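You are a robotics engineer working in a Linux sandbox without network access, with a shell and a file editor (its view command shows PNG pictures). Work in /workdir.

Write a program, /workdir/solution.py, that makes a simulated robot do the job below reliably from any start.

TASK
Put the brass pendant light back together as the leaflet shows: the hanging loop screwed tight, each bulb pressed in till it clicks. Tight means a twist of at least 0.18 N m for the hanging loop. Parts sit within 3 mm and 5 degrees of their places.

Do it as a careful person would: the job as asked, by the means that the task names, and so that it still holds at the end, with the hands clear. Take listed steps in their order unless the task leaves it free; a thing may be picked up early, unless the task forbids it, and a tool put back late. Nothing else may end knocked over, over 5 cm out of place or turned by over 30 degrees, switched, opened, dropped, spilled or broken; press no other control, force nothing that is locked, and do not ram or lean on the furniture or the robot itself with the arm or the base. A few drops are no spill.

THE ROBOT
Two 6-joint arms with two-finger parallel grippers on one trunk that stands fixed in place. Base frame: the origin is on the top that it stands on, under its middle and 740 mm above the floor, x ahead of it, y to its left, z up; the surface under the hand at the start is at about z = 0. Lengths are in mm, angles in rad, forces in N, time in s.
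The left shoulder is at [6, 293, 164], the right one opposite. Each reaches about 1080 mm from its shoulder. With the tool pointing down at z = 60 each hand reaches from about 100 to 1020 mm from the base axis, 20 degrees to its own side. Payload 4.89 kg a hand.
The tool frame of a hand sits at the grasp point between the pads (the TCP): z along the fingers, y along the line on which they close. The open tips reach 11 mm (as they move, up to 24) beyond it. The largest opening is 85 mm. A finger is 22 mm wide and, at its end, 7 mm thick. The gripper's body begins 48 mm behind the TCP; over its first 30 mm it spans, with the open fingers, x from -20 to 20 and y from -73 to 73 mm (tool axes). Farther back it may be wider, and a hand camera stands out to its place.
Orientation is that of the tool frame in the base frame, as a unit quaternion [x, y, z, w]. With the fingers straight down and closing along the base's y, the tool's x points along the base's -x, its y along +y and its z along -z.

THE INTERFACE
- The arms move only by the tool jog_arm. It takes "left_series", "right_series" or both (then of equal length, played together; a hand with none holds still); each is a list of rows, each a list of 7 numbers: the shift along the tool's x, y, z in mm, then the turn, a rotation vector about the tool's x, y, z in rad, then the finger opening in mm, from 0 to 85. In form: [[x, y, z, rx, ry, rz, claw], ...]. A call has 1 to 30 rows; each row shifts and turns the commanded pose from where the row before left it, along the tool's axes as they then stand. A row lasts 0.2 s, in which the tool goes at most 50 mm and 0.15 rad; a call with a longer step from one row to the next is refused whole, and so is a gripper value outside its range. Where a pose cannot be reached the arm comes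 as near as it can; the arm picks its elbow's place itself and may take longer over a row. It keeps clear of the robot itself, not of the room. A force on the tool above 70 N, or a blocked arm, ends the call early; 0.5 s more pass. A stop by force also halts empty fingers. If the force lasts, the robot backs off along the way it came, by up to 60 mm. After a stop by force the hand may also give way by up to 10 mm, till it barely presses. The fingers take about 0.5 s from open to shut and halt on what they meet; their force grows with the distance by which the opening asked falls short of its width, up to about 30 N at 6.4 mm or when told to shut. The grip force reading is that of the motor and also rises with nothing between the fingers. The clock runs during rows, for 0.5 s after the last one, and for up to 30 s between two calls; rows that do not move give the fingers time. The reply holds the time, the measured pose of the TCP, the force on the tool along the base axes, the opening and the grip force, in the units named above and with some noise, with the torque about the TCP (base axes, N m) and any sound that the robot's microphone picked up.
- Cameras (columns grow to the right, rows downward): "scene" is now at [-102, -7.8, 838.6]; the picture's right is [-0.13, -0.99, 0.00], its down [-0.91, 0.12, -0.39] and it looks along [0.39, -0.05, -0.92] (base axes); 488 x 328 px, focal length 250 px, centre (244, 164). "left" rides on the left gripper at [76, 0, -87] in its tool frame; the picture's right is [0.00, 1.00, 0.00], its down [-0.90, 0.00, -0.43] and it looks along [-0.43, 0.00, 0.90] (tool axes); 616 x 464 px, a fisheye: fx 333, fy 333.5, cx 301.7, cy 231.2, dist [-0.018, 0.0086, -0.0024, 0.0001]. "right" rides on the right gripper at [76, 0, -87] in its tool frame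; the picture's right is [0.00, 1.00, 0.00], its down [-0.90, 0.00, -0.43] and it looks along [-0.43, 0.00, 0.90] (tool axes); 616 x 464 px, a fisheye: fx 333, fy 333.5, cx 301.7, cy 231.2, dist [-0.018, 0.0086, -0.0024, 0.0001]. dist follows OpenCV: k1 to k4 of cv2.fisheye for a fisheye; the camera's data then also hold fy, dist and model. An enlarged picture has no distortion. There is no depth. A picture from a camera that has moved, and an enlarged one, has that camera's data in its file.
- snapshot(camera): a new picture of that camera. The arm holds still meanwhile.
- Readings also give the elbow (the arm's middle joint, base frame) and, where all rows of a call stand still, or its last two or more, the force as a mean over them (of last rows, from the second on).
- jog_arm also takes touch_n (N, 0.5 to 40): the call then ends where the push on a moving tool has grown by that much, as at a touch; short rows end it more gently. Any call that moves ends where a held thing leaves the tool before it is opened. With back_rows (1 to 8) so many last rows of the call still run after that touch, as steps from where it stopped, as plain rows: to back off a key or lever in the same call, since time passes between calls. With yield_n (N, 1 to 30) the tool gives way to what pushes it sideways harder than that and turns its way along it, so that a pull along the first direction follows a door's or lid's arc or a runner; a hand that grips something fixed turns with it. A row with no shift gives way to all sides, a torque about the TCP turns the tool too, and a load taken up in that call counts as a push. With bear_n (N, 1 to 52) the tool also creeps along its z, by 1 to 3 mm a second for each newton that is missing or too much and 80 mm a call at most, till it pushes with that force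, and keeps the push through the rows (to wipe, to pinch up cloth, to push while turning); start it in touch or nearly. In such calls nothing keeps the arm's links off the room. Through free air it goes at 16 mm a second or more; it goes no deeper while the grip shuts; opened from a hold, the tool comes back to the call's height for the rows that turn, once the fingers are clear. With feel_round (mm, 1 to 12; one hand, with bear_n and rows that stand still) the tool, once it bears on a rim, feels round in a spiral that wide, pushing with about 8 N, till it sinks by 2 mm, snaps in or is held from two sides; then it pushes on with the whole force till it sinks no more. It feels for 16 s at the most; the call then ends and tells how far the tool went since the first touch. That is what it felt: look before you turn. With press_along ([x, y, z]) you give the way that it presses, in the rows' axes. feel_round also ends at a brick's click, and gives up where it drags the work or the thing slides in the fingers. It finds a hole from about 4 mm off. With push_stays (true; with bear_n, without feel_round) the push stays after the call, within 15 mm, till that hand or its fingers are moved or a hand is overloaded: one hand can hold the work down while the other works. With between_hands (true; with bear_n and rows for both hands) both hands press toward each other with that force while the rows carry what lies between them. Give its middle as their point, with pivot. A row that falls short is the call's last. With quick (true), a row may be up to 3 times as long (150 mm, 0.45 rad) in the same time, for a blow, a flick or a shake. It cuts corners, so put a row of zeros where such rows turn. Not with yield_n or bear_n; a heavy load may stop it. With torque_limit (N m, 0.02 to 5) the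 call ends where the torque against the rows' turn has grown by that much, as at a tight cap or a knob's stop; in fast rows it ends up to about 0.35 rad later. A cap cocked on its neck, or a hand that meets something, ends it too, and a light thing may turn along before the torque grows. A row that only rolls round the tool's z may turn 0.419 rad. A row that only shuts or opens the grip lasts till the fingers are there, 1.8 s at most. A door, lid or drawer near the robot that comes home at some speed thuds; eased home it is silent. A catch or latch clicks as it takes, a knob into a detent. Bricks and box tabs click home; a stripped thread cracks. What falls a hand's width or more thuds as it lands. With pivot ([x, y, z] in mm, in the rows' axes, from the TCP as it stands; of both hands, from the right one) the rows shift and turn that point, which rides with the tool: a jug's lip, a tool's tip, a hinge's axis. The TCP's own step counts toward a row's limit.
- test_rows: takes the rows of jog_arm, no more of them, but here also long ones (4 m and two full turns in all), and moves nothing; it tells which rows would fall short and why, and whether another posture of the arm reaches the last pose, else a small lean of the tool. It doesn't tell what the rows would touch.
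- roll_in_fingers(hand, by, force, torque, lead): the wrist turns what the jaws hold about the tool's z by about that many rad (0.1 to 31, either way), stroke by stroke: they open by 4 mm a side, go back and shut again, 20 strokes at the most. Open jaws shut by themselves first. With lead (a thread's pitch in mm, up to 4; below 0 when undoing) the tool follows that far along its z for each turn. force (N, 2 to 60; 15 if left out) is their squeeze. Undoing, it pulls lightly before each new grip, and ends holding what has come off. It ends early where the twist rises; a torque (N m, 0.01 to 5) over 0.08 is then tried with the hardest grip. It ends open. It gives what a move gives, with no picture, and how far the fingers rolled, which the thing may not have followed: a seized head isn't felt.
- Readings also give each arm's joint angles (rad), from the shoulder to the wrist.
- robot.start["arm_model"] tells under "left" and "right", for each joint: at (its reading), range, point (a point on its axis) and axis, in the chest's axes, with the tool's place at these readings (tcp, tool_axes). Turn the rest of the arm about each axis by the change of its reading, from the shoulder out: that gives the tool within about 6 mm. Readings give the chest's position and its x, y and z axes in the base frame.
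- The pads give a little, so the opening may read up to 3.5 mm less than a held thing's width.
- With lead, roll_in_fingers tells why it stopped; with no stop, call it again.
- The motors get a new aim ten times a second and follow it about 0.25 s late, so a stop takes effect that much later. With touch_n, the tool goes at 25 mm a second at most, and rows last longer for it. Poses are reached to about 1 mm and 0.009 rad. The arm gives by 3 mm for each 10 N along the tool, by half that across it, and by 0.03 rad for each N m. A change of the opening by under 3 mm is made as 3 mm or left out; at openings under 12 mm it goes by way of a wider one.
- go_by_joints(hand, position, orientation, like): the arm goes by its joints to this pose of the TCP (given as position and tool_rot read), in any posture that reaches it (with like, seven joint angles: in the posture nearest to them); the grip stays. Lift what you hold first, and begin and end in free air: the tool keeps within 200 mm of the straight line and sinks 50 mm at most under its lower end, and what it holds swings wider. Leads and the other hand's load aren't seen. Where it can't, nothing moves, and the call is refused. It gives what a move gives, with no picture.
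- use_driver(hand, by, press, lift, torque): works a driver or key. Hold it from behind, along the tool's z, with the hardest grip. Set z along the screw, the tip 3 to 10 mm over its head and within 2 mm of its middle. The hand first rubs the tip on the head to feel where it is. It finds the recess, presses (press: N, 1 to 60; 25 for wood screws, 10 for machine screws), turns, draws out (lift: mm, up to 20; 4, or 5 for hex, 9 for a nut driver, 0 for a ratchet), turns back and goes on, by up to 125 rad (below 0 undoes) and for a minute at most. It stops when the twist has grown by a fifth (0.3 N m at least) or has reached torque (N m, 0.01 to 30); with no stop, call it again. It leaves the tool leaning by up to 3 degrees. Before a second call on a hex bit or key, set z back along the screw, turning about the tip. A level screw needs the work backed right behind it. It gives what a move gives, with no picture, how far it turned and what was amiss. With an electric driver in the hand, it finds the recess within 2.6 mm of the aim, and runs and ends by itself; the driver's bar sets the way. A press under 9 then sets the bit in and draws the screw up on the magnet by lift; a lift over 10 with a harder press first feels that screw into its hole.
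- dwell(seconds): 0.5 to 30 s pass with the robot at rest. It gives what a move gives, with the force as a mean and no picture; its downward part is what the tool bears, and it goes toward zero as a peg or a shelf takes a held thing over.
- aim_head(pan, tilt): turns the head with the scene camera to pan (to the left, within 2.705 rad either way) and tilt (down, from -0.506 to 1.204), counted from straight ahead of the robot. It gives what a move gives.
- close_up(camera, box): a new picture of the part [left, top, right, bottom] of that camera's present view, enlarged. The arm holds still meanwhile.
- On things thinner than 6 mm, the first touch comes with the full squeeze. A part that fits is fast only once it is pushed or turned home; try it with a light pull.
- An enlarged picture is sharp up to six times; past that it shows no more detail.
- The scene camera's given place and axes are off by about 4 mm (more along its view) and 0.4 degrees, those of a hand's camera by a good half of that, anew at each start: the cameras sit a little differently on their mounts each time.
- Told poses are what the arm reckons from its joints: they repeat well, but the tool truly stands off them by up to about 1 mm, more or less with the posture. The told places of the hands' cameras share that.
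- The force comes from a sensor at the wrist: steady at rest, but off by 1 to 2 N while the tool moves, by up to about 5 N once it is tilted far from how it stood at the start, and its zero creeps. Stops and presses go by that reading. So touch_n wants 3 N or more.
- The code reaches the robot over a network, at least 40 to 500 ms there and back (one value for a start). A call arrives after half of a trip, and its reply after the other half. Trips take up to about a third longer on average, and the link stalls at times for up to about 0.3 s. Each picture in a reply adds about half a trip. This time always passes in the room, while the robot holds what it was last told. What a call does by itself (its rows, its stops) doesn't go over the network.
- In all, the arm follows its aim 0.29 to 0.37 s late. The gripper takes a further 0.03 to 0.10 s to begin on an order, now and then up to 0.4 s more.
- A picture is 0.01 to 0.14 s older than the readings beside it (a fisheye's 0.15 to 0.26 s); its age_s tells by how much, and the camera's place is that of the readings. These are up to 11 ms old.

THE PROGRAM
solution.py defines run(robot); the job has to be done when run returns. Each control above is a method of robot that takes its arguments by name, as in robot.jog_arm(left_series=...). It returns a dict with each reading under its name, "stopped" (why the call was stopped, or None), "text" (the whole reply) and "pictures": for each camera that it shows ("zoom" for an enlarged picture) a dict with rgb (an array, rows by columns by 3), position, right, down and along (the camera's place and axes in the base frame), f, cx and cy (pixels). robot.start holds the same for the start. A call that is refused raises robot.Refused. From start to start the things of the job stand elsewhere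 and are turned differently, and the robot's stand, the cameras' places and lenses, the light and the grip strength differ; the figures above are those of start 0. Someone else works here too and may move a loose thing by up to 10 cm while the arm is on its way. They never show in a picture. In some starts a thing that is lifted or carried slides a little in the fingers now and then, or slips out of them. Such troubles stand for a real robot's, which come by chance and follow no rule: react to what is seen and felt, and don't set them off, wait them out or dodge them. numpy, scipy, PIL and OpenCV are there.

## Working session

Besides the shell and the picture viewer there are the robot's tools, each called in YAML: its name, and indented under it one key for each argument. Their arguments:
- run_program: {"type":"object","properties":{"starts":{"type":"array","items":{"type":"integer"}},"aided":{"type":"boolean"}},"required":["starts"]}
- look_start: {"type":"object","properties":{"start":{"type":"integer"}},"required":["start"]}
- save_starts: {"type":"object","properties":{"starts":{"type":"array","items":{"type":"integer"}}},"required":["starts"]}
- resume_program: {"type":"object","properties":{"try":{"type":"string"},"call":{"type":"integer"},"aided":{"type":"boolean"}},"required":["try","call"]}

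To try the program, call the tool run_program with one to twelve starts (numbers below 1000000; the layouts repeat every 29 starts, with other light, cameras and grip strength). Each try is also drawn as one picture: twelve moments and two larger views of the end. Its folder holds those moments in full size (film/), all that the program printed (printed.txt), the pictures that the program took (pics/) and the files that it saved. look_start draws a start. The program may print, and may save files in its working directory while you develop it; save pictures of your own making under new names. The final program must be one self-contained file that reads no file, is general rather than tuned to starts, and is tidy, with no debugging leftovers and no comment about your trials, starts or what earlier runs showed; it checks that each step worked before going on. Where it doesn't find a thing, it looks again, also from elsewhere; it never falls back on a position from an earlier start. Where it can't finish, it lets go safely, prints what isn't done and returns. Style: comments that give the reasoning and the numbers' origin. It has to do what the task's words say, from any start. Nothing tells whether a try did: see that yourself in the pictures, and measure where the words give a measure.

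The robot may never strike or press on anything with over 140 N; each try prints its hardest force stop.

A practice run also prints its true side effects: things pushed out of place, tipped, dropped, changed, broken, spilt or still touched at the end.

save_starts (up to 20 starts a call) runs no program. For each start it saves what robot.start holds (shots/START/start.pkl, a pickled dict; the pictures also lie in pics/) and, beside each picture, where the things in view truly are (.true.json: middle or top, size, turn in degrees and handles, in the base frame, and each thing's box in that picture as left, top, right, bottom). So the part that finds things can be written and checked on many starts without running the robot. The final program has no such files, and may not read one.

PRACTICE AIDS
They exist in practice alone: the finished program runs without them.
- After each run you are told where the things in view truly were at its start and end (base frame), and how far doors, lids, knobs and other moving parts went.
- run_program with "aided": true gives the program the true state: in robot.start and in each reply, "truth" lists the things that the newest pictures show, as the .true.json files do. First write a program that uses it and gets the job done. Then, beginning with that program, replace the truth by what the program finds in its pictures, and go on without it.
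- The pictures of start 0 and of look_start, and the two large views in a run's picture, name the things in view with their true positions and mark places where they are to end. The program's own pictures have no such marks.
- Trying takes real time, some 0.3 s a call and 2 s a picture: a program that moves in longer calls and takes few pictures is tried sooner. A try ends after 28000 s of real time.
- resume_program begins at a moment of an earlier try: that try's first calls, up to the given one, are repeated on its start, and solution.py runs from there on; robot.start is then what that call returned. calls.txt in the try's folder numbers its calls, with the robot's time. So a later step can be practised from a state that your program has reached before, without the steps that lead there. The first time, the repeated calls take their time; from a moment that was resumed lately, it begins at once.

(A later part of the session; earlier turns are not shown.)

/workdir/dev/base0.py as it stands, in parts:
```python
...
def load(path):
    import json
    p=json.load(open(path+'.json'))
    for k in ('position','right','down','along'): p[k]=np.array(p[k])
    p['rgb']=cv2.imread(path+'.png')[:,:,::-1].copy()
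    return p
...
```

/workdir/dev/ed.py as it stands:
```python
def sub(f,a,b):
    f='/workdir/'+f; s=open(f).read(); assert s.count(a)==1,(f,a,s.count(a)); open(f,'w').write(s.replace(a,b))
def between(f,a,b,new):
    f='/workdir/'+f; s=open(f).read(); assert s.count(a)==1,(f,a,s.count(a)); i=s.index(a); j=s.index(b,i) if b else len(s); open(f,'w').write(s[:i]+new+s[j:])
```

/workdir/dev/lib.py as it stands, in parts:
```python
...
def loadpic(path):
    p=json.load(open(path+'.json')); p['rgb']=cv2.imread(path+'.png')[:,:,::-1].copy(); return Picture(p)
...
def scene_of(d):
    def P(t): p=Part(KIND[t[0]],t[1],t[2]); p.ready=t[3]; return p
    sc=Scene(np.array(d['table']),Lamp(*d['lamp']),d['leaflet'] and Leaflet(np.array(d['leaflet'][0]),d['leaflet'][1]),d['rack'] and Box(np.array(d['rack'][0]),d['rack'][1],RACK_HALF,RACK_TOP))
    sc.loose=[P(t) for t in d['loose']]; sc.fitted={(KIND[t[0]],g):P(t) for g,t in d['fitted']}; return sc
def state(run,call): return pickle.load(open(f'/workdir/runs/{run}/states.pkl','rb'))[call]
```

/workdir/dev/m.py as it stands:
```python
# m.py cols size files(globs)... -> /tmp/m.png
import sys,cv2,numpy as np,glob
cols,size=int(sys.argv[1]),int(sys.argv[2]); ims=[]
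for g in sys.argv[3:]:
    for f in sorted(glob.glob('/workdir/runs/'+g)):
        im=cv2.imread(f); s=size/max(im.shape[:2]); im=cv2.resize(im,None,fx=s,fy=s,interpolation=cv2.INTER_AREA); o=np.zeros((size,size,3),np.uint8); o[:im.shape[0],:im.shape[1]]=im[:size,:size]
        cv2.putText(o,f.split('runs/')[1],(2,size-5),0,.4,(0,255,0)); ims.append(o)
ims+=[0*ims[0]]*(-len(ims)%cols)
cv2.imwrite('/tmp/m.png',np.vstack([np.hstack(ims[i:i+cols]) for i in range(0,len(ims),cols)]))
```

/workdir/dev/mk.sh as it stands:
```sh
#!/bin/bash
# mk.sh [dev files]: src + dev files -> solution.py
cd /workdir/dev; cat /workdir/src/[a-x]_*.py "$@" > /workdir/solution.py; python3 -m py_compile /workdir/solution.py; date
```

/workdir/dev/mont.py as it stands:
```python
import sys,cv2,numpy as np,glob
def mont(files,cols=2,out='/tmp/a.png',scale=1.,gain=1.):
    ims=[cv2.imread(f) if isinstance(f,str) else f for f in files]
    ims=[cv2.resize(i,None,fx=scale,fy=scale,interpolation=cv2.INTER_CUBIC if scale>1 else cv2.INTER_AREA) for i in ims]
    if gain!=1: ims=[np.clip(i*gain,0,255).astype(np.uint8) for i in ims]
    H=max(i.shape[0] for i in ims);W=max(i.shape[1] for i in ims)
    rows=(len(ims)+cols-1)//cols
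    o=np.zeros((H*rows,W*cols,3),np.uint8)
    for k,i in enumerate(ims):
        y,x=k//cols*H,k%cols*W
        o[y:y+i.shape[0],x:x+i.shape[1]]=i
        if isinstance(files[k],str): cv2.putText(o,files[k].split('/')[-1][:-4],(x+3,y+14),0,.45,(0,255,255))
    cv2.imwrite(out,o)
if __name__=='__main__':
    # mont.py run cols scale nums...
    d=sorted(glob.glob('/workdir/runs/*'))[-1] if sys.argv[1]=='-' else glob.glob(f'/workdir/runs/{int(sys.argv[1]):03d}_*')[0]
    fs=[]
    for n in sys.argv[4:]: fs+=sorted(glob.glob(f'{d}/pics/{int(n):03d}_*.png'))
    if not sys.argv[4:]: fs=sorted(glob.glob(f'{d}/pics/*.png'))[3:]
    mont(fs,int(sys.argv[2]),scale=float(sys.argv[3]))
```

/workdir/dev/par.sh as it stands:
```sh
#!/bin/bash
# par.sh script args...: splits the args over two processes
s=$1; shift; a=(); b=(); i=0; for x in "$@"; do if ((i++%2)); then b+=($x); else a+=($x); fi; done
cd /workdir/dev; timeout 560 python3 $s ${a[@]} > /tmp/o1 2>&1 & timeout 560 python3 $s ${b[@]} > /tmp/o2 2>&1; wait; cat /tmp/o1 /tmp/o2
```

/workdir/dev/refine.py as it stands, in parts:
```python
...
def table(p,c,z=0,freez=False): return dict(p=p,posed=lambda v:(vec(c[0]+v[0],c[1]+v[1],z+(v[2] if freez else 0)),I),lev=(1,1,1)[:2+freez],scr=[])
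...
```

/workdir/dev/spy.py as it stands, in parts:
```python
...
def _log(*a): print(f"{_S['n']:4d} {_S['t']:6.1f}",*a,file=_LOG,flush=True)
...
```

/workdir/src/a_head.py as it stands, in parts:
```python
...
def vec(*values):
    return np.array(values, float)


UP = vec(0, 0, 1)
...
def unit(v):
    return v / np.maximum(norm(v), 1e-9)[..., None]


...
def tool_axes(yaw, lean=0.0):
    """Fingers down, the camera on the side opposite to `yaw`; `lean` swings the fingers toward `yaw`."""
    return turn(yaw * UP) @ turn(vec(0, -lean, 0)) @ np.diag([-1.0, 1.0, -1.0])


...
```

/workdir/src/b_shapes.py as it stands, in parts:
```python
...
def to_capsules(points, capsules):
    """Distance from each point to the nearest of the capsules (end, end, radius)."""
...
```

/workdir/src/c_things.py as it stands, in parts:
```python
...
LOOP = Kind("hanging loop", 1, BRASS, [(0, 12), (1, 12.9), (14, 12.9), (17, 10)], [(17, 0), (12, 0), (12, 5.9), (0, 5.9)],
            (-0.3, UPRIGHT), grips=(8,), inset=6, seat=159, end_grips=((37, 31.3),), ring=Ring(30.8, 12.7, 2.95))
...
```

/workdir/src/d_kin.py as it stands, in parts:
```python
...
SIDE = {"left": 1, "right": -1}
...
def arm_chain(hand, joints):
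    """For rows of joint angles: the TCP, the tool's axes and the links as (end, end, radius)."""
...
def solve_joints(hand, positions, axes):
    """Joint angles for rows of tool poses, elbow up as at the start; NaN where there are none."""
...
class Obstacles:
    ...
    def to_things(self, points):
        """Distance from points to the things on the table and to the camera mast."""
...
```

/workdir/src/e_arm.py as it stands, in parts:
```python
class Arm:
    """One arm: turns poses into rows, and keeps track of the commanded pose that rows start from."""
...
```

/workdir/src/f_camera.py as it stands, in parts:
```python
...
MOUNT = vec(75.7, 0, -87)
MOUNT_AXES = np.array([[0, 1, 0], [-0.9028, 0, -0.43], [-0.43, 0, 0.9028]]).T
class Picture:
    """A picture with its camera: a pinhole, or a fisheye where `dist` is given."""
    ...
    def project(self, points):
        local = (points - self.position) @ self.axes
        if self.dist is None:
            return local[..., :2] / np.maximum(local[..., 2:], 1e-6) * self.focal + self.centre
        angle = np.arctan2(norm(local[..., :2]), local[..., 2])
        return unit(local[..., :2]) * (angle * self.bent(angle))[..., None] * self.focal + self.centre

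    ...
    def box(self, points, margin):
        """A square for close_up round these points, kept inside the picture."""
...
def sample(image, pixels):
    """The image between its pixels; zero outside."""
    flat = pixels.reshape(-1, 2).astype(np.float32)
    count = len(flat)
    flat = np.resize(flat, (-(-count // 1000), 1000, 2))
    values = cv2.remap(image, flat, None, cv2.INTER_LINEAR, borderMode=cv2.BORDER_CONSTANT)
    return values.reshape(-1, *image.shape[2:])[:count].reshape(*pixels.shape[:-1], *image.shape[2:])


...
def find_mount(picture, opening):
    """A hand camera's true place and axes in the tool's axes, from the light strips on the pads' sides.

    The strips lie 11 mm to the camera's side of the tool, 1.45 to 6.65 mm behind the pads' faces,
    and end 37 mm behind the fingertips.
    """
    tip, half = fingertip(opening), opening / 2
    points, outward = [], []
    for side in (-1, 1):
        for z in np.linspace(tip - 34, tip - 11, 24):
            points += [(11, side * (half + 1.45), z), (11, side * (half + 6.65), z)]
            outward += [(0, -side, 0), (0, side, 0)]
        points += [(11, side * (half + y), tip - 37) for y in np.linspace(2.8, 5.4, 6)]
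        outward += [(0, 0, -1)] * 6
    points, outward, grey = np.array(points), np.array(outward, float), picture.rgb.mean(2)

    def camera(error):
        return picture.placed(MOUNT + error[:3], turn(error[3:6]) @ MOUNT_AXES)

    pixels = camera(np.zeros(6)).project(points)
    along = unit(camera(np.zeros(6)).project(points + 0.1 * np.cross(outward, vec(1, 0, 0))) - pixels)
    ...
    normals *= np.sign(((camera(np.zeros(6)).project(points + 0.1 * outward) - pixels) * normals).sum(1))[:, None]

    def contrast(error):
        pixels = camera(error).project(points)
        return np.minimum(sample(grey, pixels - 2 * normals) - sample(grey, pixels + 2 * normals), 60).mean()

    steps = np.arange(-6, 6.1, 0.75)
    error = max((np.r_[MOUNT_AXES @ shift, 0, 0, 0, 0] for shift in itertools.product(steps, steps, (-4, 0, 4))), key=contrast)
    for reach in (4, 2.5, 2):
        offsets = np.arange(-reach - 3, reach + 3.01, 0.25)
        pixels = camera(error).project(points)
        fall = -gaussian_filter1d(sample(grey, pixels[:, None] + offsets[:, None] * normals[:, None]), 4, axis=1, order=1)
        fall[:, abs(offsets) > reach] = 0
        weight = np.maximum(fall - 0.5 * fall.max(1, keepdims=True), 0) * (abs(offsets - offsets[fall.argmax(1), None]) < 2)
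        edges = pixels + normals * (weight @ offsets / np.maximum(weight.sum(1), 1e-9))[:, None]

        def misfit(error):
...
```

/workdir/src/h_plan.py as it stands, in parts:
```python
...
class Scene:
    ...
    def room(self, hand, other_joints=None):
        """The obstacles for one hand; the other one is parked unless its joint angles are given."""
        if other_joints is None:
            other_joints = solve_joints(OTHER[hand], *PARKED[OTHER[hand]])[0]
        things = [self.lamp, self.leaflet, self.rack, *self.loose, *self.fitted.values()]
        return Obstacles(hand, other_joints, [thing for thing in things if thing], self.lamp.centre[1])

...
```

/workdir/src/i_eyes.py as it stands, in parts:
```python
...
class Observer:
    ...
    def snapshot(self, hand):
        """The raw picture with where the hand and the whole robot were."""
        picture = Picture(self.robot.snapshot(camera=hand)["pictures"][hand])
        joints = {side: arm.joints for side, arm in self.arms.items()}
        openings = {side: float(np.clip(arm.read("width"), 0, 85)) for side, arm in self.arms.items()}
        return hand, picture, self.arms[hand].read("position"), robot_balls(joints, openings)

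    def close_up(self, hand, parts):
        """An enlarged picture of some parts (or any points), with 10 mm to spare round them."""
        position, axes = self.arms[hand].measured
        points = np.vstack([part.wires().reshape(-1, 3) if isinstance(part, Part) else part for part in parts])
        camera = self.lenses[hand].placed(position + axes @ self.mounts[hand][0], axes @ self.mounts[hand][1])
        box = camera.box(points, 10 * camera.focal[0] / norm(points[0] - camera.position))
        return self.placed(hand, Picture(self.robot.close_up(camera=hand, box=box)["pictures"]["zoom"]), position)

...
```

View /tmp/m.png

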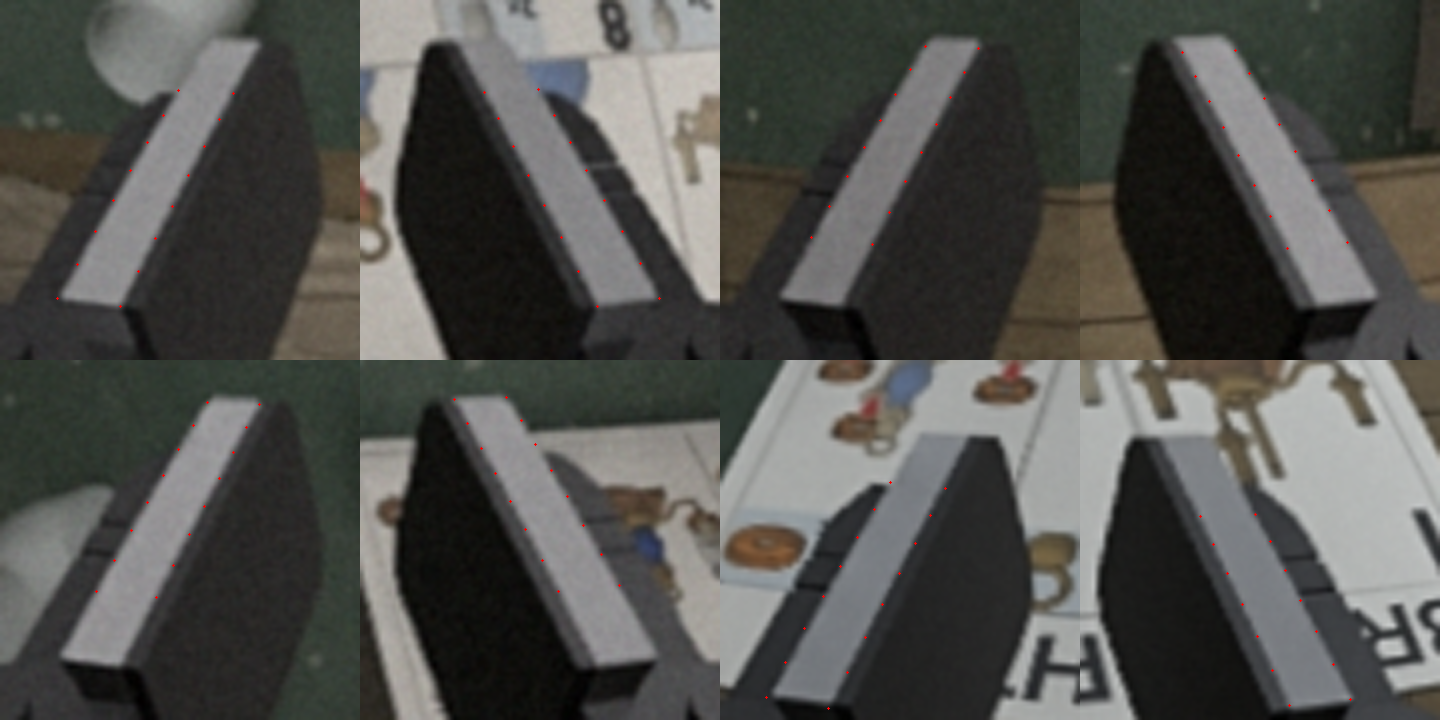

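```bash
cd /workdir/dev; python3 - <<'EOF'
from ed import *
f='src/f_camera.py'
between(f,"    def contrast(error):","    for reach in (4, 2.5, 2):",'''    # First the shift at which the edges have most contrast. Only the strips' ends hold it lengthwise, so they count double.
    shifts = np.array(list(itertools.product(np.arange(-8, 8.1, 0.5), repeat=3))) @ MOUNT_AXES.T
    pixels = camera(np.zeros(6)).project(points[::2] - shifts[:, None])
    contrast = np.minimum(sample(grey, pixels - 2 * normals[::2]) - sample(grey, pixels + 2 * normals[::2]), 60)
    error = np.r_[shifts[(contrast @ (1 + abs(outward[::2, 2]))).argmax()], 0, 0, 0, 0]
''')
sub(f,'''            points += [(11, side * (half + 1.45), z), (11, side * (half + 6.65), z)]
            outward += [(0, -side, 0), (0, side, 0)]
''','''            points += [(11, side * (half + 1.45), z), (11, side * (half + 6.65), z)]
            outward += [(0, -side, 0), (0, side, 0)]
''')
between(f,"        for z in np.linspace(tip - 34","        points += [(11, side * (half + y), tip - 37)",'''        for y, out in ((1.45, -side), (6.65, side)):
            points += [(11, side * (half + y), z) for z in np.linspace(tip - 34, tip - 11, 24)]
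            outward += [(0, out, 0)] * 24
''')
sub(f,'''    count = len(flat)
    flat = np.resize(flat, (-(-count // 1000), 1000, 2))''','''    count = len(flat)
    flat = np.resize(flat, (count // 1000 + 1, 1000, 2))''')
EOF
cat > c7.py <<'EOF'
from lib import *
for d in sys.argv[1:]:
  o=[]
  for h in SIDE:
    fs=sorted(glob.glob('../runs/'+d+f'/pics/*_{h}.png'))[:7]; R=[]
    for f in fs:
        try: m=find_mount(loadpic(f[:-4]),85); R.append((m[0]-MOUNT)@MOUNT_AXES)
        except Trouble as e: o.append('T')
    R=np.array(R); o.append(f'{h[0]} {np.median(R,0)} dev {abs(R-np.median(R,0)).max(0)}')
  print(d,*o,flush=True)
EOF
time ./par.sh c7.py $(cd ../runs; ls -d 021_* 019_* 017_*)
```

```text
017_start0 l [ 1.4  -1.46  0.82] dev [0.06 0.04 0.04] r [-0.79  0.99  1.15] dev [0.17 0.06 0.05]
017_start2 l [-1.19  2.4  -2.69] dev [0.07 0.11 0.03] r [2.93 1.18 1.19] dev [0.22 0.06 0.08]
019_start23 l [2.28 0.97 0.91] dev [0.09 0.04 0.03] r [-2.51 -0.52 -0.99] dev [0.08 0.05 0.04]
019_start8 l [ 0.72  2.48 -1.6 ] dev [0.04 0.05 0.05] r [-1.17  0.88  4.3 ] dev [0.89 0.57 1.2 ]
021_start10 l [ 1.61 -1.84  1.77] dev [0.04 0.03 0.05] r [0.09 1.41 2.3 ] dev [0.09 0.09 0.34]
021_start13 l [ 0.8   0.56 -2.81] dev [0.05 0.04 0.04] r [-0.28  1.17  1.4 ] dev [0.07 0.08 0.36]
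021_start16 l [-1.31 -1.49 -5.3 ] dev [0.15 0.06 0.05] r [1.45 0.65 0.09] dev [0.05 0.02 0.05]
021_start23 l [2.27 0.96 0.92] dev [0.1  0.05 0.03] r [-2.53 -0.49 -1.  ] dev [0.14 0.04 0.04]
017_start1 l [-0.57  0.93  3.1 ] dev [0.12 0.09 0.03] r [-1.86 -1.79 -1.13] dev [0.05 0.06 0.06]
017_start3 l [-1.05  0.36 -0.64] dev [0.25 0.07 0.05] r [-1.36 -0.07 -0.41] dev [0.13 0.05 0.04]
019_start3 l [-1.16  0.38 -0.58] dev [0.19 0.06 0.06] r [-1.37 -0.09 -0.37] dev [0.05 0.04 0.04]
019_start9 l [0.7  0.73 0.18] dev [0.16 0.07 0.64] r [ 1.15  0.16 -0.67] dev [0.21 0.05 0.05]
021_start11 l [-0.76  0.57  3.93] dev [0.07 0.09 0.76] r [ 1.46  1.87 -1.73] dev [0.11 0.09 0.34]
021_start15 l [-1.03  1.63 -1.79] dev [0.1  0.05 0.52] r [-1.15 -0.14  2.02] dev [0.11 0.07 0.18]
021_start22 l [-0.83 -1.26 -1.71] dev [0.07 0.07 0.27] r [-2.87  2.17 -1.62] dev [0.03 1.06 2.07]
021_start9 l [0.71 0.73 0.17] dev [0.17 0.07 0.37] r [ 1.09  0.17 -0.68] dev [0.16 0.11 0.46]
real	1m1.228s
user	1m42.323s
sys	0m12.259s
```

```bash
cd /workdir/dev; python3 - <<'EOF'
from lib import *
for d in('019_start8','021_start22'):
    for f in sorted(glob.glob(f'../runs/{d}/pics/*_right.png'))[:7]:
        m=find_mount(loadpic(f[:-4]),85); print(f[8:],(m[0]-MOUNT)@MOUNT_AXES,np.degrees(Rotation.from_matrix(m[1]@MOUNT_AXES.T).as_rotvec()))
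EOF
cd ../runs; echo == 15; grep -v "peg\|reach 5\|STEP\|RECOVER" 021_start15/log.txt | cut -c1-200 | grep -B1 -A22 -m1 "plan bulb at \[2[12].*SHIFT" | head -30
```

```text
019_start8/pics/000_right.png [-1.17  0.95  4.21] [-0.02 -0.03  0.03]
019_start8/pics/019_right.png [-1.27  0.88  4.31] [ 0.02 -0.05 -0.05]
019_start8/pics/022_right.png [-1.36  0.94  4.3 ] [-0.02 -0.02 -0.08]
019_start8/pics/026_right.png [-1.12  0.85  4.27] [-0.01 -0.08  0.05]
019_start8/pics/158_right.png [-1.24  0.9   4.27] [ 0.02 -0.06 -0.03]
019_start8/pics/326_right.png [-0.29  0.31  5.5 ] [-0.43 -0.15  0.85]
019_start8/pics/351_right.png [-0.58  0.52  4.57] [-0.15 -0.17  0.47]
021_start22/pics/000_right.png [-2.86  2.18 -1.67] [-0.35  0.05  0.01]
021_start22/pics/019_right.png [-2.87  2.12 -1.62] [-0.34  0.02 -0.  ]
021_start22/pics/022_right.png [-2.9   2.17 -1.64] [-0.36  0.06  0.  ]
021_start22/pics/026_right.png [-2.87  2.11 -1.62] [-0.36  0.02  0.01]
021_start22/pics/117_right.png [-2.84  1.11  0.45] [-0.32  0.    0.01]
021_start22/pics/176_right.png [-2.86  2.19 -1.41] [-0.33  0.06  0.  ]
021_start22/pics/179_right.png [-2.89  2.18 -1.4 ] [-0.35  0.06 -0.  ]
== 15
  89  163.2   laid [340.  220.   49.9] rise 1.57
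  89  163.2   plan bulb at [217.1 -65.8   9.6] right SHIFT lean 120 tilt 30 w 19 gap 6.9 merit 12.0 (5s)
  95  175.9    rest bulb [219.5 -66.1   9.6] moved [ 1.6 -0.3  0. ] yaw 11 (0) share 0.50 reach 7 true-est [-0.5 -0.9  0.4] tilt 90 yaw -170.0
  98  187.1       jog_ r {'touch_n': 5.0} at [215.6 -66.4  28.6] F [ 0.5  0.9 -0.8] w 32.8 |  []
  99  187.1    rest bulb [222.7 -65.7   9.6] moved [3.3 0.4 0. ] yaw 11 (0) share 0.30 reach 4 true-est [-3.7 -1.3  0.4] tilt 90 yaw -170.0
 100  189.3   gripped w 19.2 (19.1) gap 6.9
 101  191.5       jog_ r {'touch_n': 12.0} at [215.5 -66.6  53.7] F [ 0.4  1.  -1.4] w 19.2 |  []
 102  193.0   put_down
 103  193.0    held bulb moved [-0.9  0.  -2.3] lean 120.1 (0.0) share 0.36 true-est [-0.2 -0.2 -2.4] tilt 90 yaw -84.0
 106  205.6       jog_ r {'touch_n': 5.0} at [ 340.7 -455.7   28.8] F [-0.1 -0.2  1. ] w 19.2 |  []
 107  206.8       jog_ r {'touch_n': 5.0} at [ 340.8 -455.5   28.3] F [ 0.8 -0.1  1.4] w 19.2 | stopped in row 3 (right hand): TOUCH; the  []
 110  211.8   laid [ 340.  -460.     9.6] rise 0.00
 110  211.8   plan column at [ 522.9 -165.4   35. ] right fit lean 0 tilt 0 w 26 gap 7.1 merit 23.0 (1s)
 113  216.9   CHANGE gone ['dish[238. 152.   7.]'] new []
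 114  216.9    rest column [ 524.1 -164.7   35. ] moved [1.2 0.8 0. ] yaw 0 (0) share 0.49 reach 7 true-est [-0.1 -1.3 -0. ] tilt 0 yaw -41.0
 117  224.1       jog_ r {'touch_n': 5.0} at [ 524.3 -164.4   76.9] F [ 0.7 -0.2  0. ] w 39.6 |  []
 118  224.1    rest column [ 526.5 -163.7   35. ] moved [2.4 1.  0. ] yaw 0 (0) share 0.31 reach 4 true-est [-2.5 -2.3 -0. ] tilt 0 yaw -41.0
 119  226.3   gripped w 25.6 (26.0) gap 7.1
 120  228.3       jog_ r {'touch_n': 12.0} at [ 523.9 -164.9  101.9] F [ 0.5  0.4 -2.1] w 25.6 |  []
 124  233.9    held column moved [-0.1  0.  -1.8] lean -0.1 (0.0) share 0.42 true-est [-0.6 -0.6 -1.3] tilt 0 yaw -11.0
 126  242.6       jog_ r {'touch_n': 12.0} at [300.9 -29.3 142.9] F [ 0.1 -0.3 -1.2] w 25.6 |  []
 127  244.4       jog_ r {'touch_n': 12.0} at [300.9 -29.3 139. ] F [-0.3  0.   1.4] w 25.6 | stopped in row 6 (right hand): TOUCH; the  []
 127  244.4   lowered to [-0.6  0.1  1.8]
 131  249.1    seat column 0.4 share 0.42 true-est [-1.5 -0.7  0. ] tilt 0 yaw -11.0
```

```bash
cd /workdir/runs; for s in 9 22 13; do echo == $s; grep -B3 "TROUBLE" 021_start$s/log.txt | grep -v "reach 5\|STEP\|RECOVER\|^--\| rest " | sed 's/^ *//; s/  */ /g' | cut -c1-210 | head -32; done
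```

```text
== 9
228 587.6 plan sleeve at [ 32.7 311.3 22.3] left fit lean -45 tilt 45 w 24 gap 6.9 merit 16.1 (1s)
235 604.4 jog_ l {'touch_n': 5.0} at [ 30.9 300.8 94.5] F [ 1.8 0.3 -1. ] w 38.3 | ["left hand out of reach, approached as far as the arm can: row 11 (row 11: the arm would meet the robot's body; short by 5.0 m
236 605.9 TROUBLE in reach : the left hand cannot reach a pose
241 610.9 test_rows left hand would fall short: row 24, 25 (row 24: the arm would meet the robot's body; short by 4.0 mm and 0.0 rad; no clear posture reaches the last pose from here; it does with the tool turn
241 610.9 no travel left [ 6. 279.2 140. ]
241 610.9 TROUBLE in reach : the hand cannot get to the candle sleeve in this way
241 610.9 plan sleeve at [ 35.4 308.7 22.3] left fit lean -60 tilt 60 w 24 gap 6.9 merit 17.2 (2s)
248 627.2 jog_ l {'touch_n': 5.0} at [ 29.4 298.3 90.3] F [ 1. -0.1 -1.3] w 38.9 | ["left hand out of reach, approached as far as the arm can: row 11 (row 11: the arm would meet the robot's body; short by 5.0 m
249 629.0 TROUBLE in reach : the left hand cannot reach a pose
260 652.1 jog_ l {'touch_n': 5.0} at [ 32.3 297.3 80.6] F [ 2. -0.2 -1.2] w 39.2 | ["left hand out of reach, approached as far as the arm can: row 13 (row 13: the arm would meet the robot's body; short by 5.0 m
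261 653.9 TROUBLE in reach : the left hand cannot reach a pose
272 678.5 jog_ l {'touch_n': 5.0} at [ 31.9 296.4 46.3] F [ 1.6 -0.4 -1.5] w 38.1 | ["left hand out of reach, approached as far as the arm can: row 25 (row 25: the arm would meet the robot's body; short by 4.0 
273 681.0 TROUBLE in reach : the left hand cannot reach a pose
273 681.0 plan sleeve at [ 35.5 308.4 22.3] left fit lean -60 tilt 60 w 24 gap 6.9 merit 14.0 (2s)
280 698.8 jog_ l {'touch_n': 5.0} at [ 40.5 292.1 44.6] F [ 2. -0.6 -1.4] w 38.3 | ["left hand out of reach, approached as far as the arm can: row 28 (row 28: the arm would meet the robot's body; short by 4.0 m
281 701.5 TROUBLE in reach : the left hand cannot reach a pose
286 706.5 test_rows left hand would fall short: row 25, 26, 27, 28, 29 (row 25: the arm would meet the robot's body; short by 10.0 mm and 0.0 rad; no clear posture reaches the last pose from here; it does with 
286 706.5 no travel left [ 26.8 300.2 140. ]
286 706.5 TROUBLE in reach : the hand cannot get to the candle sleeve in this way
291 712.9 test_rows left hand would fall short: row 14 (row 14: the arm would meet the robot's body; short by 6.0 mm and 0.07 rad; another posture of the arm reaches the last pose)
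291 712.9 no travel left [ 35.2 296.6 140. ]
291 712.9 TROUBLE in reach : the hand cannot get to the candle sleeve in this way
300 726.7 test_rows left hand would fall short: row 26, 27, 28, 29 (row 26: the arm would meet the robot's body; short by 8.0 mm and 0.0 rad; no clear posture reaches the last pose from here)
300 726.7 no travel left [ -0.9 287.8 140. ]
300 726.7 TROUBLE in reach : the hand cannot get to the candle sleeve in this way
== 22
124 257.9 seat loop -6.0 share 0.22 true-est [ 30.3 -103.9 -173.2] tilt 107 yaw -137.0
127 267.2 jog_ r {'touch_n': 5.0} at [300.5 -31.2 186.1] F [-0.5 0. -0.2] w 50.0 | []
130 273.4 TROUBLE in step : the hanging loop is not on the rod
358 904.9 no travel left [ 269.5 -126.3 168.5]
359 904.9 test_rows left hand would fall short: row 2, 3, 4, 5, 6, 7, 8, 9, 10, 11, 12, 13, 14, 15, 16, 17, 18, 19, 20, 21, 22 (row 2: the arm would meet the other arm; short by 18.0 mm and 0.0 rad; another pos
359 904.9 no travel left [ 270.3 -120.6 168.5]
359 904.9 TROUBLE in line_up : no way was found to bring the candle bulb over its place
360 904.9 held bulb moved [-0.1 0. -0.1] lean -105.0 (0.0) share 0.37 true-est [ 0.8 -0.4 0.3] tilt 90 yaw 138.0
361 904.9 test_rows left hand would fall short: row 2, 3, 4, 5, 6, 7, 8, 9, 10, 11, 12, 13, 14, 15, 16, 17, 18, 19, 20, 21, 22, 23, 24, 25, 26, 27, 28, 29, 30 (row 2: the arm would meet the other arm; short by 
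361 904.9 no travel left [ 337.9 -256.4 156.6]
361 904.9 TROUBLE in put_down : the hand cannot get to where the candle bulb is to be put down
362 904.9 held bulb moved [-0. 0. 0.] lean -105.0 (0.0) share 0.37 true-est [ 0.8 -0.4 0.3] tilt 90 yaw 138.0
363 904.9 test_rows left hand would fall short: row 2, 3, 4, 5, 6, 7, 8 (row 2: the arm would meet the other arm; short by 18.0 mm and 0.0 rad; another posture of the arm reaches the last pose)
363 904.9 no travel left [ 417.9 -256.4 156.6]
363 904.9 TROUBLE in put_down : the hand cannot get to where the candle bulb is to be put down
364 904.9 held bulb moved [-8.8 0. 8.4] lean -105.0 (0.0) share 0.42 true-est [ 2.8 6.3 10.3] tilt 90 yaw 138.0
365 904.9 test_rows left hand would fall short: row 2, 3, 4, 5, 6, 7, 8, 9, 10, 11, 12, 13, 14, 15, 16, 17, 18, 19, 20, 21, 22, 23, 24 (row 2: the arm would meet the other arm; short by 18.0 mm and 0.0 rad; ano
365 904.9 no travel left [ 490.9 -174.8 167. ]
365 904.9 TROUBLE in put_down : the hand cannot get to where the candle bulb is to be put down
== 13
55 96.2 jog_ l {'touch_n': 5.0} at [187.4 -57.3 46. ] F [-1.2 -2.3 -2.3] w 38.1 | []
57 100.0 TROUBLE in reach : the candle sleeve is not between the fingers
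57 100.0 plan sleeve at [181.5 -53.5 22.3] right SHIFT lean -30 tilt 30 w 24 gap 3.6 merit 4.0 (11s)
62 120.8 CHANGE gone ['sleeve[181. -54. 22.]'] new ['sleeve[ 186. -123. 22.] r1.6 true-est [-0.4 0.5 -0.3] tilt 0 yaw 141.0']
62 120.8 TROUBLE in step : the candle sleeve has been moved
76 157.1 held bulb moved [0.6 0. 0.5] lean -105.0 (0.0) share 0.43 true-est [0.9 0.2 0.3] tilt 90 yaw -180.0
77 157.1 test_rows left hand would fall short: row 3, 4, 5, 6, 7, 8, 9, 10, 11, 12, 13, 14, 15, 16, 17, 18, 19, 20, 21, 22, 23, 24, 25, 26, 27, 28, 29, 30 (row 3: the arm would meet the other arm; short by 32.0
77 157.1 no travel left [ 383.5 -266.1 157.7]
77 157.1 TROUBLE in put_down : the hand cannot get to where the candle bulb is to be put down
```

```bash
cd /workdir/runs; for s in 22 9 11 13 15 23; do echo == $s; grep -A14 "plan loop.* fit" 021_start$s/log.txt | grep "plan loop\|held\|lined\|lowered\|seat\|touch_n': 12.*stopped" | sed 's/^ *//; s/  */ /g' | cut -c1-160; done; python3 ../dev/m.py 3 460 '021_start22/o036[24]*' '021_start22/o011[0-9]_held*' '021_start22/o0124*' '021_start13/o0076*' '021_start11/o03[0-1][0-9]_held*'
```

```text
== 22
90 169.9 plan loop at [ 117.6 -276. 9.6] right fit lean 107 tilt 16 w 26 gap 3.4 merit 5.3 (2s)
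108 222.7 held loop moved [-1.8 0. 2.4] lean 107.2 (0.0) share 0.30 true-est [ 1.1 -1.3 -0.1] tilt 0 yaw -154.0
111 227.7 held loop moved [-0. 0. 0.1] lean 107.2 (0.0) share 0.30 true-est [ 0.9 -0.9 -0.9] tilt 0 yaw -154.0
112 230.3 lined up peg None yaw 135 gap 4.7 miss [0.5 0. ]
113 233.4 jog_ r {'touch_n': 12.0} at [315.4 -46.5 159.5] F [ 0. 1.7 -2.9] w 26.0 | stopped in row 11 (right hand): TOUCH; the []
113 233.4 lowered to [-0.4 -0.3 0.8]
117 238.7 seat loop 3.5 share 0.18 true-est [ 30.3 -103.9 -173.2] tilt 107 yaw -137.0
121 254.3 seat loop 5.8 share 0.18 true-est [ 30.3 -103.9 -173.2] tilt 107 yaw -137.0
152 302.2 plan loop at [ 330.2 -135.7 9.6] right fit lean 62 tilt 45 w 26 gap 7.1 merit 19.4 (2s)
167 344.5 held loop moved [0.2 0. 1.4] lean 62.3 (0.0) share 0.32 true-est [-0.7 -0.3 0.9] tilt 1 yaw -39.0
169 350.1 lined up peg None yaw 45 gap 6.3 miss [-0.4 -0.5]
170 353.2 jog_ r {'touch_n': 12.0} at [288.4 -41.4 175.3] F [-4.4 2.6 -1.5] w 25.6 | stopped in row 11 (right hand): TOUCH; the []
170 353.2 lowered to [-1.1 1. -0.5]
174 358.8 seat loop 0.1 share 0.29 true-est [-0.7 1.1 0.8] tilt 0 yaw -39.0
== 9
90 164.8 plan loop at [ 345.5 -163.7 9.6] right fit lean 77 tilt 30 w 26 gap 7.1 merit 18.4 (1s)
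107 205.3 held loop moved [0.1 0. 0. ] lean 77.4 (0.0) share 0.38 true-est [1. 0.7 0.5] tilt 0 yaw 121.0
109 211.1 lined up peg None yaw 30 gap 6.5 miss [-0.6 0.2]
110 214.5 jog_ r {'touch_n': 12.0} at [286.1 -37.9 170.7] F [ 2.8 -0.3 1.9] w 25.7 | stopped in row 12 (right hand): TOUCH; the []
110 214.5 lowered to [-0.6 0.2 -0. ]
114 219.9 seat loop -0.7 share 0.29 true-est [-0.7 -0.1 0.8] tilt 0 yaw 120.0
== 11
112 195.2 plan loop at [ 151.7 -179. 9.6] right fit lean -107 tilt 0 w 26 gap 7.1 merit 17.5 (1s)
128 227.7 held loop moved [0.1 0. 0.1] lean -107.3 (0.0) share 0.40 true-est [-0.7 -0.8 1. ] tilt 0 yaw -31.0
130 232.2 lined up peg None yaw 60 gap 6.1 miss [-0.2 -0.4]
131 235.4 jog_ r {'touch_n': 12.0} at [ 309. -114.4 161.1] F [-4.2 1.8 0.4] w 26.1 | stopped in row 12 (right hand): TOUCH; the ['the right forearm leant on som
131 235.4 lowered to [-0.4 0.1 -0.7]
135 239.9 seat loop -0.2 share 0.28 true-est [-0.6 -0.1 0.8] tilt 0 yaw -30.0
== 13
127 264.8 plan loop at [ 25.8 -105.6 9.6] right fit lean -107 tilt 8 w 26 gap 6.4 merit 14.5 (1s)
143 300.9 held loop moved [0.4 0. 0.2] lean -107.4 (0.0) share 0.37 true-est [-0.8 0.3 0.7] tilt 1 yaw -7.0
144 304.9 lined up peg None yaw 75 gap 4.1 miss [ 0.2 -0. ]
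145 308.3 jog_ r {'touch_n': 12.0} at [204.7 37. 161.1] F [-0.3 0.8 0.2] w 25.7 | stopped in row 12 (right hand): TOUCH; the []
145 308.3 lowered to [-0.2 0.2 -0.1]
149 314.1 seat loop -0.1 share 0.35 true-est [-0.7 -0.7 0.8] tilt 0 yaw -11.0
== 15
153 288.2 plan loop at [ 358. -336.3 9.6] right fit lean -92 tilt 15 w 26 gap 7.1 merit 19.2 (1s)
177 325.0 held loop moved [-1.1 0. -1.9] lean -92.0 (0.0) share 0.30 true-est [-1.6 -1.2 3.2] tilt 0 yaw -46.0
179 329.6 lined up peg None yaw 45 gap 7.0 miss [-0.2 -0.6]
180 332.4 jog_ r {'touch_n': 12.0} at [312.3 -17.7 165.2] F [-2.3 -2.6 -3.1] w 25.6 | stopped in row 11 (right hand): TOUCH; the ['the right forearm leant on so
180 332.4 lowered to [-0.2 0.6 -2.4]
184 337.0 seat loop -4.1 share 0.28 true-est [-1.5 -0.7 0.8] tilt 0 yaw -48.0
== 23
89 153.5 plan loop at [ 9. -132. 9.6] right fit lean 62 tilt 45 w 26 gap 7.1 merit 19.6 (0s)
105 187.3 held loop moved [-0.4 0. -0.4] lean 62.4 (0.0) share 0.46 true-est [-0. -0.2 1.1] tilt 1 yaw 135.0
106 191.1 lined up peg None yaw 45 gap 7.1 miss [ 0.1 -0.4]
107 194.5 jog_ r {'touch_n': 12.0} at [289.4 9.8 174.7] F [-4.2 0.8 -5.3] w 25.6 | stopped in row 12 (right hand): TOUCH; the []
107 194.5 lowered to [ 0.2 0. -0.4]
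111 199.4 seat loop -0.3 share 0.35 true-est [ 0.1 -0.5 0.8] tilt 0 yaw 135.0
```

View /tmp/m.png

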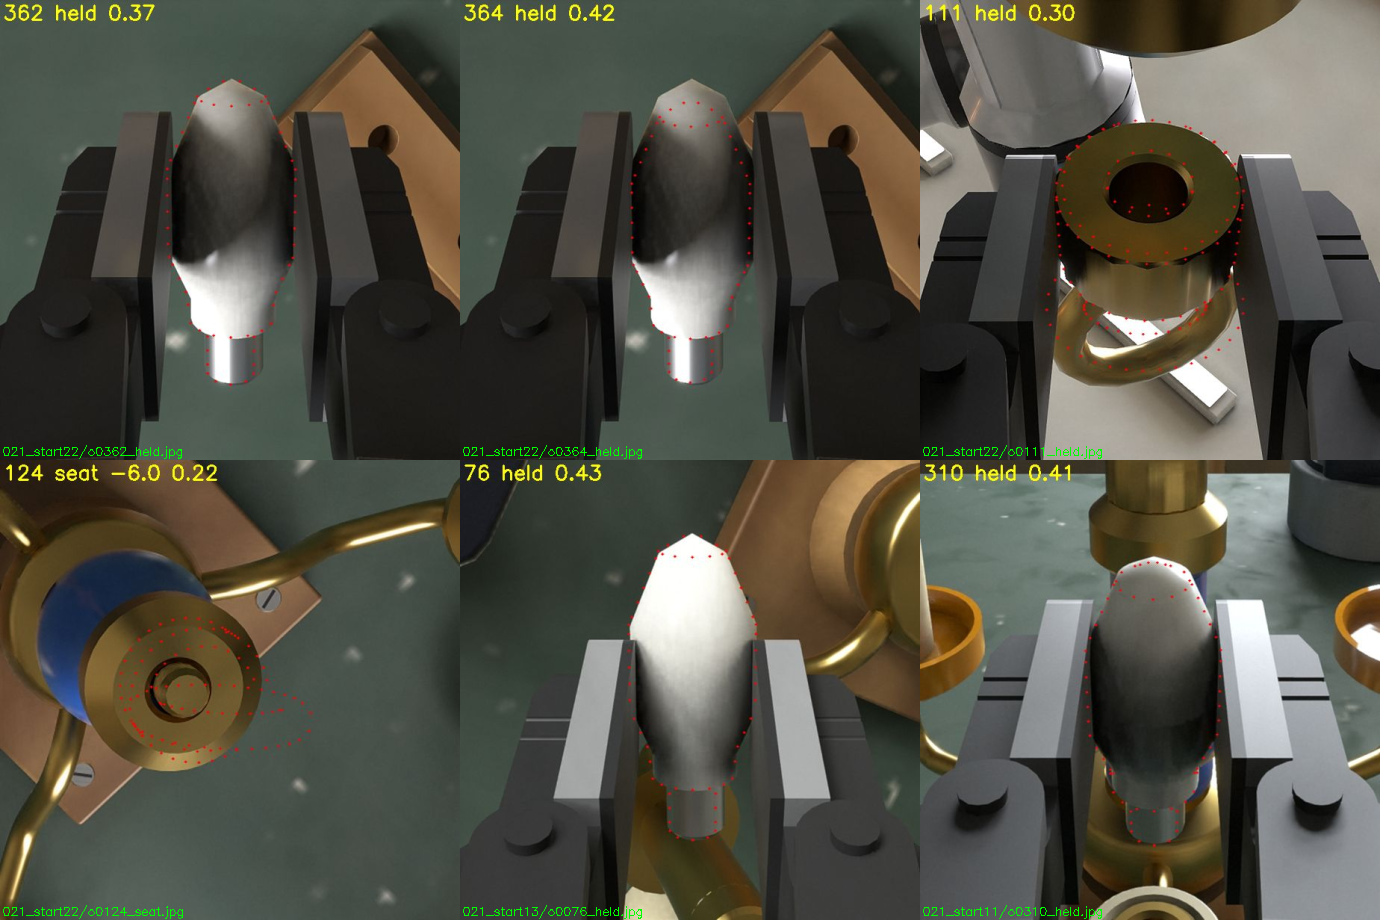

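```bash
cd /workdir/runs; grep -h -o "leant[^']*" 0[12]*/log.txt | sort | uniq -c; grep "leant" 0[12]*/log.txt | cut -c1-130; grep -n "leant" 021_start11/calls.txt | cut -c1-300; grep -c . 021_start11/calls.txt; sed -n 150,153p 021_start11/calls.txt | cut -c1-200; cat 0[12]*/log.txt | grep -o "\['[^']*'\|\[\"[^\"]*" | sed 's/[-0-9.]\+/N/g' | cut -c1-80 | grep -v "^\['\(dish\|shade\|sleeve\|bulb\|loop\|column\|collar\)" | sort | uniq -c | sort -rn | head -20
```

```text
      1 leant on something, up to 5 N
      1 leant on something, up to 6 N
021_start11/log.txt: 131  235.4       jog_ r {'touch_n': 12.0} at [ 309.  -114.4  161.1] F [-4.2  1.8  0.4] w 26.1 | stopped in ro
021_start15/log.txt: 180  332.4       jog_ r {'touch_n': 12.0} at [312.3 -17.7 165.2] F [-2.3 -2.6 -3.1] w 25.6 | stopped in row 1
410
150 402.0 s snapshot
151 402.5 s close_up
152 403.9 s test_rows
153 405.4 s jog_arm
     79 ['stops so far: N, the hardest at N N'
     23 ['fingers rolled: N'
     18 ['heard: snap'
     16 ["left hand out of reach, approached as far as the arm can: row N (row N: the ar
      2 ['the right tool went since the first touch: [N, N, N]'
      2 ['the right forearm leant on something, up to N N'
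      2 ['the left tool went since the first touch: [N, N, N]'
      2 ['heard: thud'
```

```bash
cd /workdir/dev; grep "leant" ../runs/021_start1[15]/log.txt | cut -c130-400; grep -h "thud" ../runs/0[12]*/log.txt | cut -c1-200; python3 - <<'EOF'
from lib import *
for run,call,hp in (('021_start11',112,128),('021_start15',153,177),('021_start13',127,143),('021_start22',90,111)):
    sc=scene_of(state(run,call)); sc.loose=[p for p in sc.loose if p.kind is not LOOP]
    d=pickle.load(open(f'../runs/{run}/h{hp:04d}.pkl','rb')); pos,ax=d['pose']; pos=pos-27*UP
    q=solve_joints('right',pos,ax); _,_,links=arm_chain('right',q); room=sc.room('right'); print(run,q[0],'lamp',sc.lamp.centre,'table',sc.table.ravel())
    for a,b,r in links[2:]:
        P=np.linspace(a[0],b[0],30); dd=room.to_things(P)-r; print('   ',a[0].round(),b[0].round(),r,'floor',(P[:,2]-r).min().round(),'things',dd.min().round(),'other',(to_capsules(P,room.other_arm)-r).min().round(),'own',(to_capsules(P,[(x[0],y[0],z) for x,y,z in links[:3]])-r).min().round())
EOF
```

```text
ped in row 12 (right hand): TOUCH; the ['the right forearm leant on something, up to 6 N']
 in row 11 (right hand): TOUCH; the ['the right forearm leant on something, up to 5 N']
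 384  821.9       jog_ r {} at [234.1  27.9 135.4] F [ 0.5  0.9 -0.9] w 31.2 |  ['heard: thud']
 115  236.3       jog_ r {} at [315.4 -46.4 159.6] F [ 0.1  1.9 -2.5] w 38.0 |  ['heard: thud']
021_start11 [0.73 0.9  1.34 0.36 1.87 0.1 ] lamp [ 300.45 -129.83    0.  ] table [ -88. -732.  704.  476.]
    [ -32. -317.  164.] [216. -95. 428.] 52 floor 112.0 things 170.0 other 290.0 own -113.0
    [ 301. -190.  428.] [208. -86. 428.] 60 floor 368.0 things 208.0 other 271.0 own -110.0
    [ 303. -193.  428.] [533.  13. 185.] 42 floor 143.0 things 39.0 other 376.0 own 37.0
    [546.  -2. 185.] [448. 107. 185.] 41 floor 144.0 things 30.0 other 261.0 own 299.0
    [451. 110. 199.] [425.  87.  90.] 41 floor 49.0 things 316.0 other 257.0 own 294.0
    [432.  99.  86.] [373.  -4. 122.] 40 floor 46.0 things 260.0 other 260.0 own 260.0
021_start15 [0.75 0.95 1.03 0.38 1.61 0.  ] lamp [300.91 -29.49   0.  ] table [ -88. -636.  704.  580.]
    [ -34. -319.  164.] [220. -84. 412.] 52 floor 112.0 things 166.0 other 282.0 own -113.0
    [ 306. -178.  412.] [211. -76. 412.] 60 floor 352.0 things 204.0 other 263.0 own -110.0
    [ 308. -181.  412.] [573.  64. 257.] 42 floor 215.0 things 42.0 other 379.0 own 37.0
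    [586.  49. 257.] [486. 157. 257.] 41 floor 216.0 things 33.0 other 272.0 own 299.0
    [487. 157. 272.] [484. 155. 157.] 41 floor 116.0 things 53.0 other 266.0 own 294.0
    [495. 166. 156.] [407.  77. 160.] 40 floor 116.0 things 44.0 other 244.0 own 261.0
021_start13 [1.09 1.1  0.94 0.15 1.78 0.07] lamp [200.51  20.21   0.  ] table [-184. -584.  604.  624.]
    [ -62. -356.  164.] [113. -21. 358.] 52 floor 112.0 things 78.0 other 200.0 own -113.0
    [226. -80. 358.] [102. -15. 358.] 60 floor 298.0 things 76.0 other 186.0 own -110.0
    [229. -81. 358.] [391. 229. 183.] 42 floor 141.0 things 228.0 other 156.0 own 37.0
    [409. 220. 183.] [278. 288. 183.] 41 floor 142.0 things 49.0 other 44.0 own 299.0
    [280. 292. 197.] [264. 261.  87.] 41 floor 46.0 things 14.0 other 39.0 own 297.0
    [268. 275.  83.] [237. 160. 120.] 40 floor 43.0 things 12.0 other 50.0 own 232.0
021_start22 [0.17 0.68 1.83 0.45 0.67 2.74] lamp [300.47 -30.54   0.  ] table [ -92. -636.  704.  576.]
    [  36. -284.  164.] [ 300. -237.  494.] 52 floor 112.0 things 208.0 other 438.0 own -113.0
    [ 322. -363.  494.] [ 298. -226.  494.] 60 floor 434.0 things 359.0 other 419.0 own -110.0
    [ 323. -366.  494.] [ 549. -327.  175.] 42 floor 133.0 things 34.0 other 574.0 own 37.0
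    [ 552. -346.  175.] [ 526. -201.  175.] 41 floor 134.0 things 35.0 other 525.0 own 285.0
    [ 533. -200.  189.] [ 480. -210.   87.] 41 floor 46.0 things 47.0 other 508.0 own 283.0
    [ 490. -220.   83.] [ 406. -135.  120.] 40 floor 43.0 things 37.0 other 403.0 own 248.0
```

```bash
cd /workdir/dev; sed -n 129,133p ../runs/021_start11/calls.txt; cat > x9.py <<'EOF'
def experiment(robot):
    r=robot.snapshot(camera='scene'); p=Picture(r['pictures']['scene']); _log(r['right_position'],r['right_joint angles'],r['right_elbow'])
    robot.close_up(camera='scene',box=p.box(np.array([vec(430,-80,100),vec(650,120,260)]),10))
    rd=dict(r); arm=Arm(robot,'left',rd)
    pos=vec(600,480,330); z=unit(vec(0,-1,-0.75)); y=vec(-1,0,0); ax=np.stack([np.cross(y,z),y,z],1)
    if ax[2,0]<0: ax=ax*vec(-1,-1,1)
    for pos,ax in ((vec(560,400,420),tool_axes(-np.pi/2,1.3)),):
        robot.go_by_joints(hand='left',position=pos.tolist(),orientation=Rotation.from_matrix(ax).as_quat().tolist())
        p=Picture(robot.snapshot(camera='left')['pictures']['left'])
        robot.close_up(camera='left',box=p.box(np.array([vec(450,0,80),vec(680,0,280)]),10))
EOF
./mk.sh spy.py x9.py
```

```text
129 231.1 s jog_arm
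130 232.2 s jog_arm
131 235.4 s jog_arm
132 236.3 s jog_arm
133 237.8 s jog_arm
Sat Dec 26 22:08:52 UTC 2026
```

resume_program:
  try: "021_start11"
  call: 131

```text
start 11: the program crashed; ended at 236 s after 1 calls; force stops 0; side effects: ch loop is still touched; picture: runs/022_start11/film.png
truly, at the start (base frame, mm): amber glass dish middle [304.0, 42.0, 7.0], turned -57.0 degrees; candle sleeve middle [454.0, -273.0, 22.0], turned 76.0 degrees; frosted glass shade middle [529.0, -290.0, 50.0], turned 14.0 degrees; amber glass dish middle [167.0, 53.0, 7.0], turned -117.0 degrees; candle sleeve middle [338.0, 248.0, 22.0], turned -133.0 degrees; frosted glass shade middle [336.0, -256.0, 50.0], turned -21.0 degrees; amber glass dish middle [182.0, 233.0, 7.0], turned 157.0 degrees; candle sleeve middle [288.0, 149.0, 22.0], turned -129.0 degrees; frosted glass shade middle [468.0, -426.0, 50.0], turned 144.0 degrees; blue glass column middle [404.0, 74.0, 35.0], turned 150.0 degrees; brass collar middle [420.0, 144.0, 10.0], turned -44.0 degrees; candle bulb middle [449.0, -335.0, 10.0], turned 51.0 degrees; candle bulb middle [221.0, -184.0, 10.0], turned 49.0 degrees; candle bulb middle [351.0, -365.0, 10.0], turned -5.0 degrees; hanging loop middle [150.0, -179.0, 9.0], turned -78.0 degrees; leaflet middle [599.0, 170.0, 133.0], turned -90.0 degrees
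truly, at the end (base frame, mm): amber glass dish middle [304.0, 42.0, 7.0], turned -57.0 degrees; candle sleeve middle [454.0, -273.0, 22.0], turned 76.0 degrees; frosted glass shade middle [529.0, -290.0, 50.0], turned 14.0 degrees; amber glass dish middle [167.0, 53.0, 7.0], turned -117.0 degrees; candle sleeve middle [338.0, 248.0, 22.0], turned -133.0 degrees; frosted glass shade middle [336.0, -256.0, 50.0], turned -21.0 degrees; amber glass dish middle [182.0, 233.0, 7.0], turned 157.0 degrees; candle sleeve middle [288.0, 149.0, 22.0], turned -129.0 degrees; frosted glass shade middle [468.0, -426.0, 50.0], turned 144.0 degrees; blue glass column middle [300.0, -130.0, 97.0], turned 120.0 degrees; brass collar middle [300.0, -130.0, 142.0], turned -89.0 degrees; candle bulb middle [449.0, -335.0, 10.0], turned 51.0 degrees; candle bulb middle [339.0, -460.0, 9.0], turned -118.0 degrees; candle bulb middle [351.0, -365.0, 10.0], turned -5.0 degrees; hanging loop middle [300.0, -130.0, 183.0], turned -30.0 degrees; bulb rack middle [230.0, -385.0, 7.0], turned -90.0 degrees
Traceback (most recent call last):
  File "solution.py", line 2362, in run
    try: globals().get('experiment',_run)(_Spy(robot))
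         ~~~~~~~~~~~~~~~~~~~~~~~~~~~~~~~~^^^^^^^^^^^^^
  File "solution.py", line 2366, in experiment
    r=robot.snapshot(camera='scene'); p=Picture(r['pictures']['scene']); _log(r['right_position'],r['right_joint angles'],r['right_elbow'])
                                                                              ~^^^^^^^^^^^^^^^^^^
KeyError: 'right_position'
```

```bash
cd /workdir/dev; sed -i "s/; _log(r\['right_position'\].*//; s/rd=dict(r); arm=Arm(robot,'left',rd)/_log(robot.start['text'])/" x9.py; ./mk.sh spy.py x9.py
```

```text
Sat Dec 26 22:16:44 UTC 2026
```

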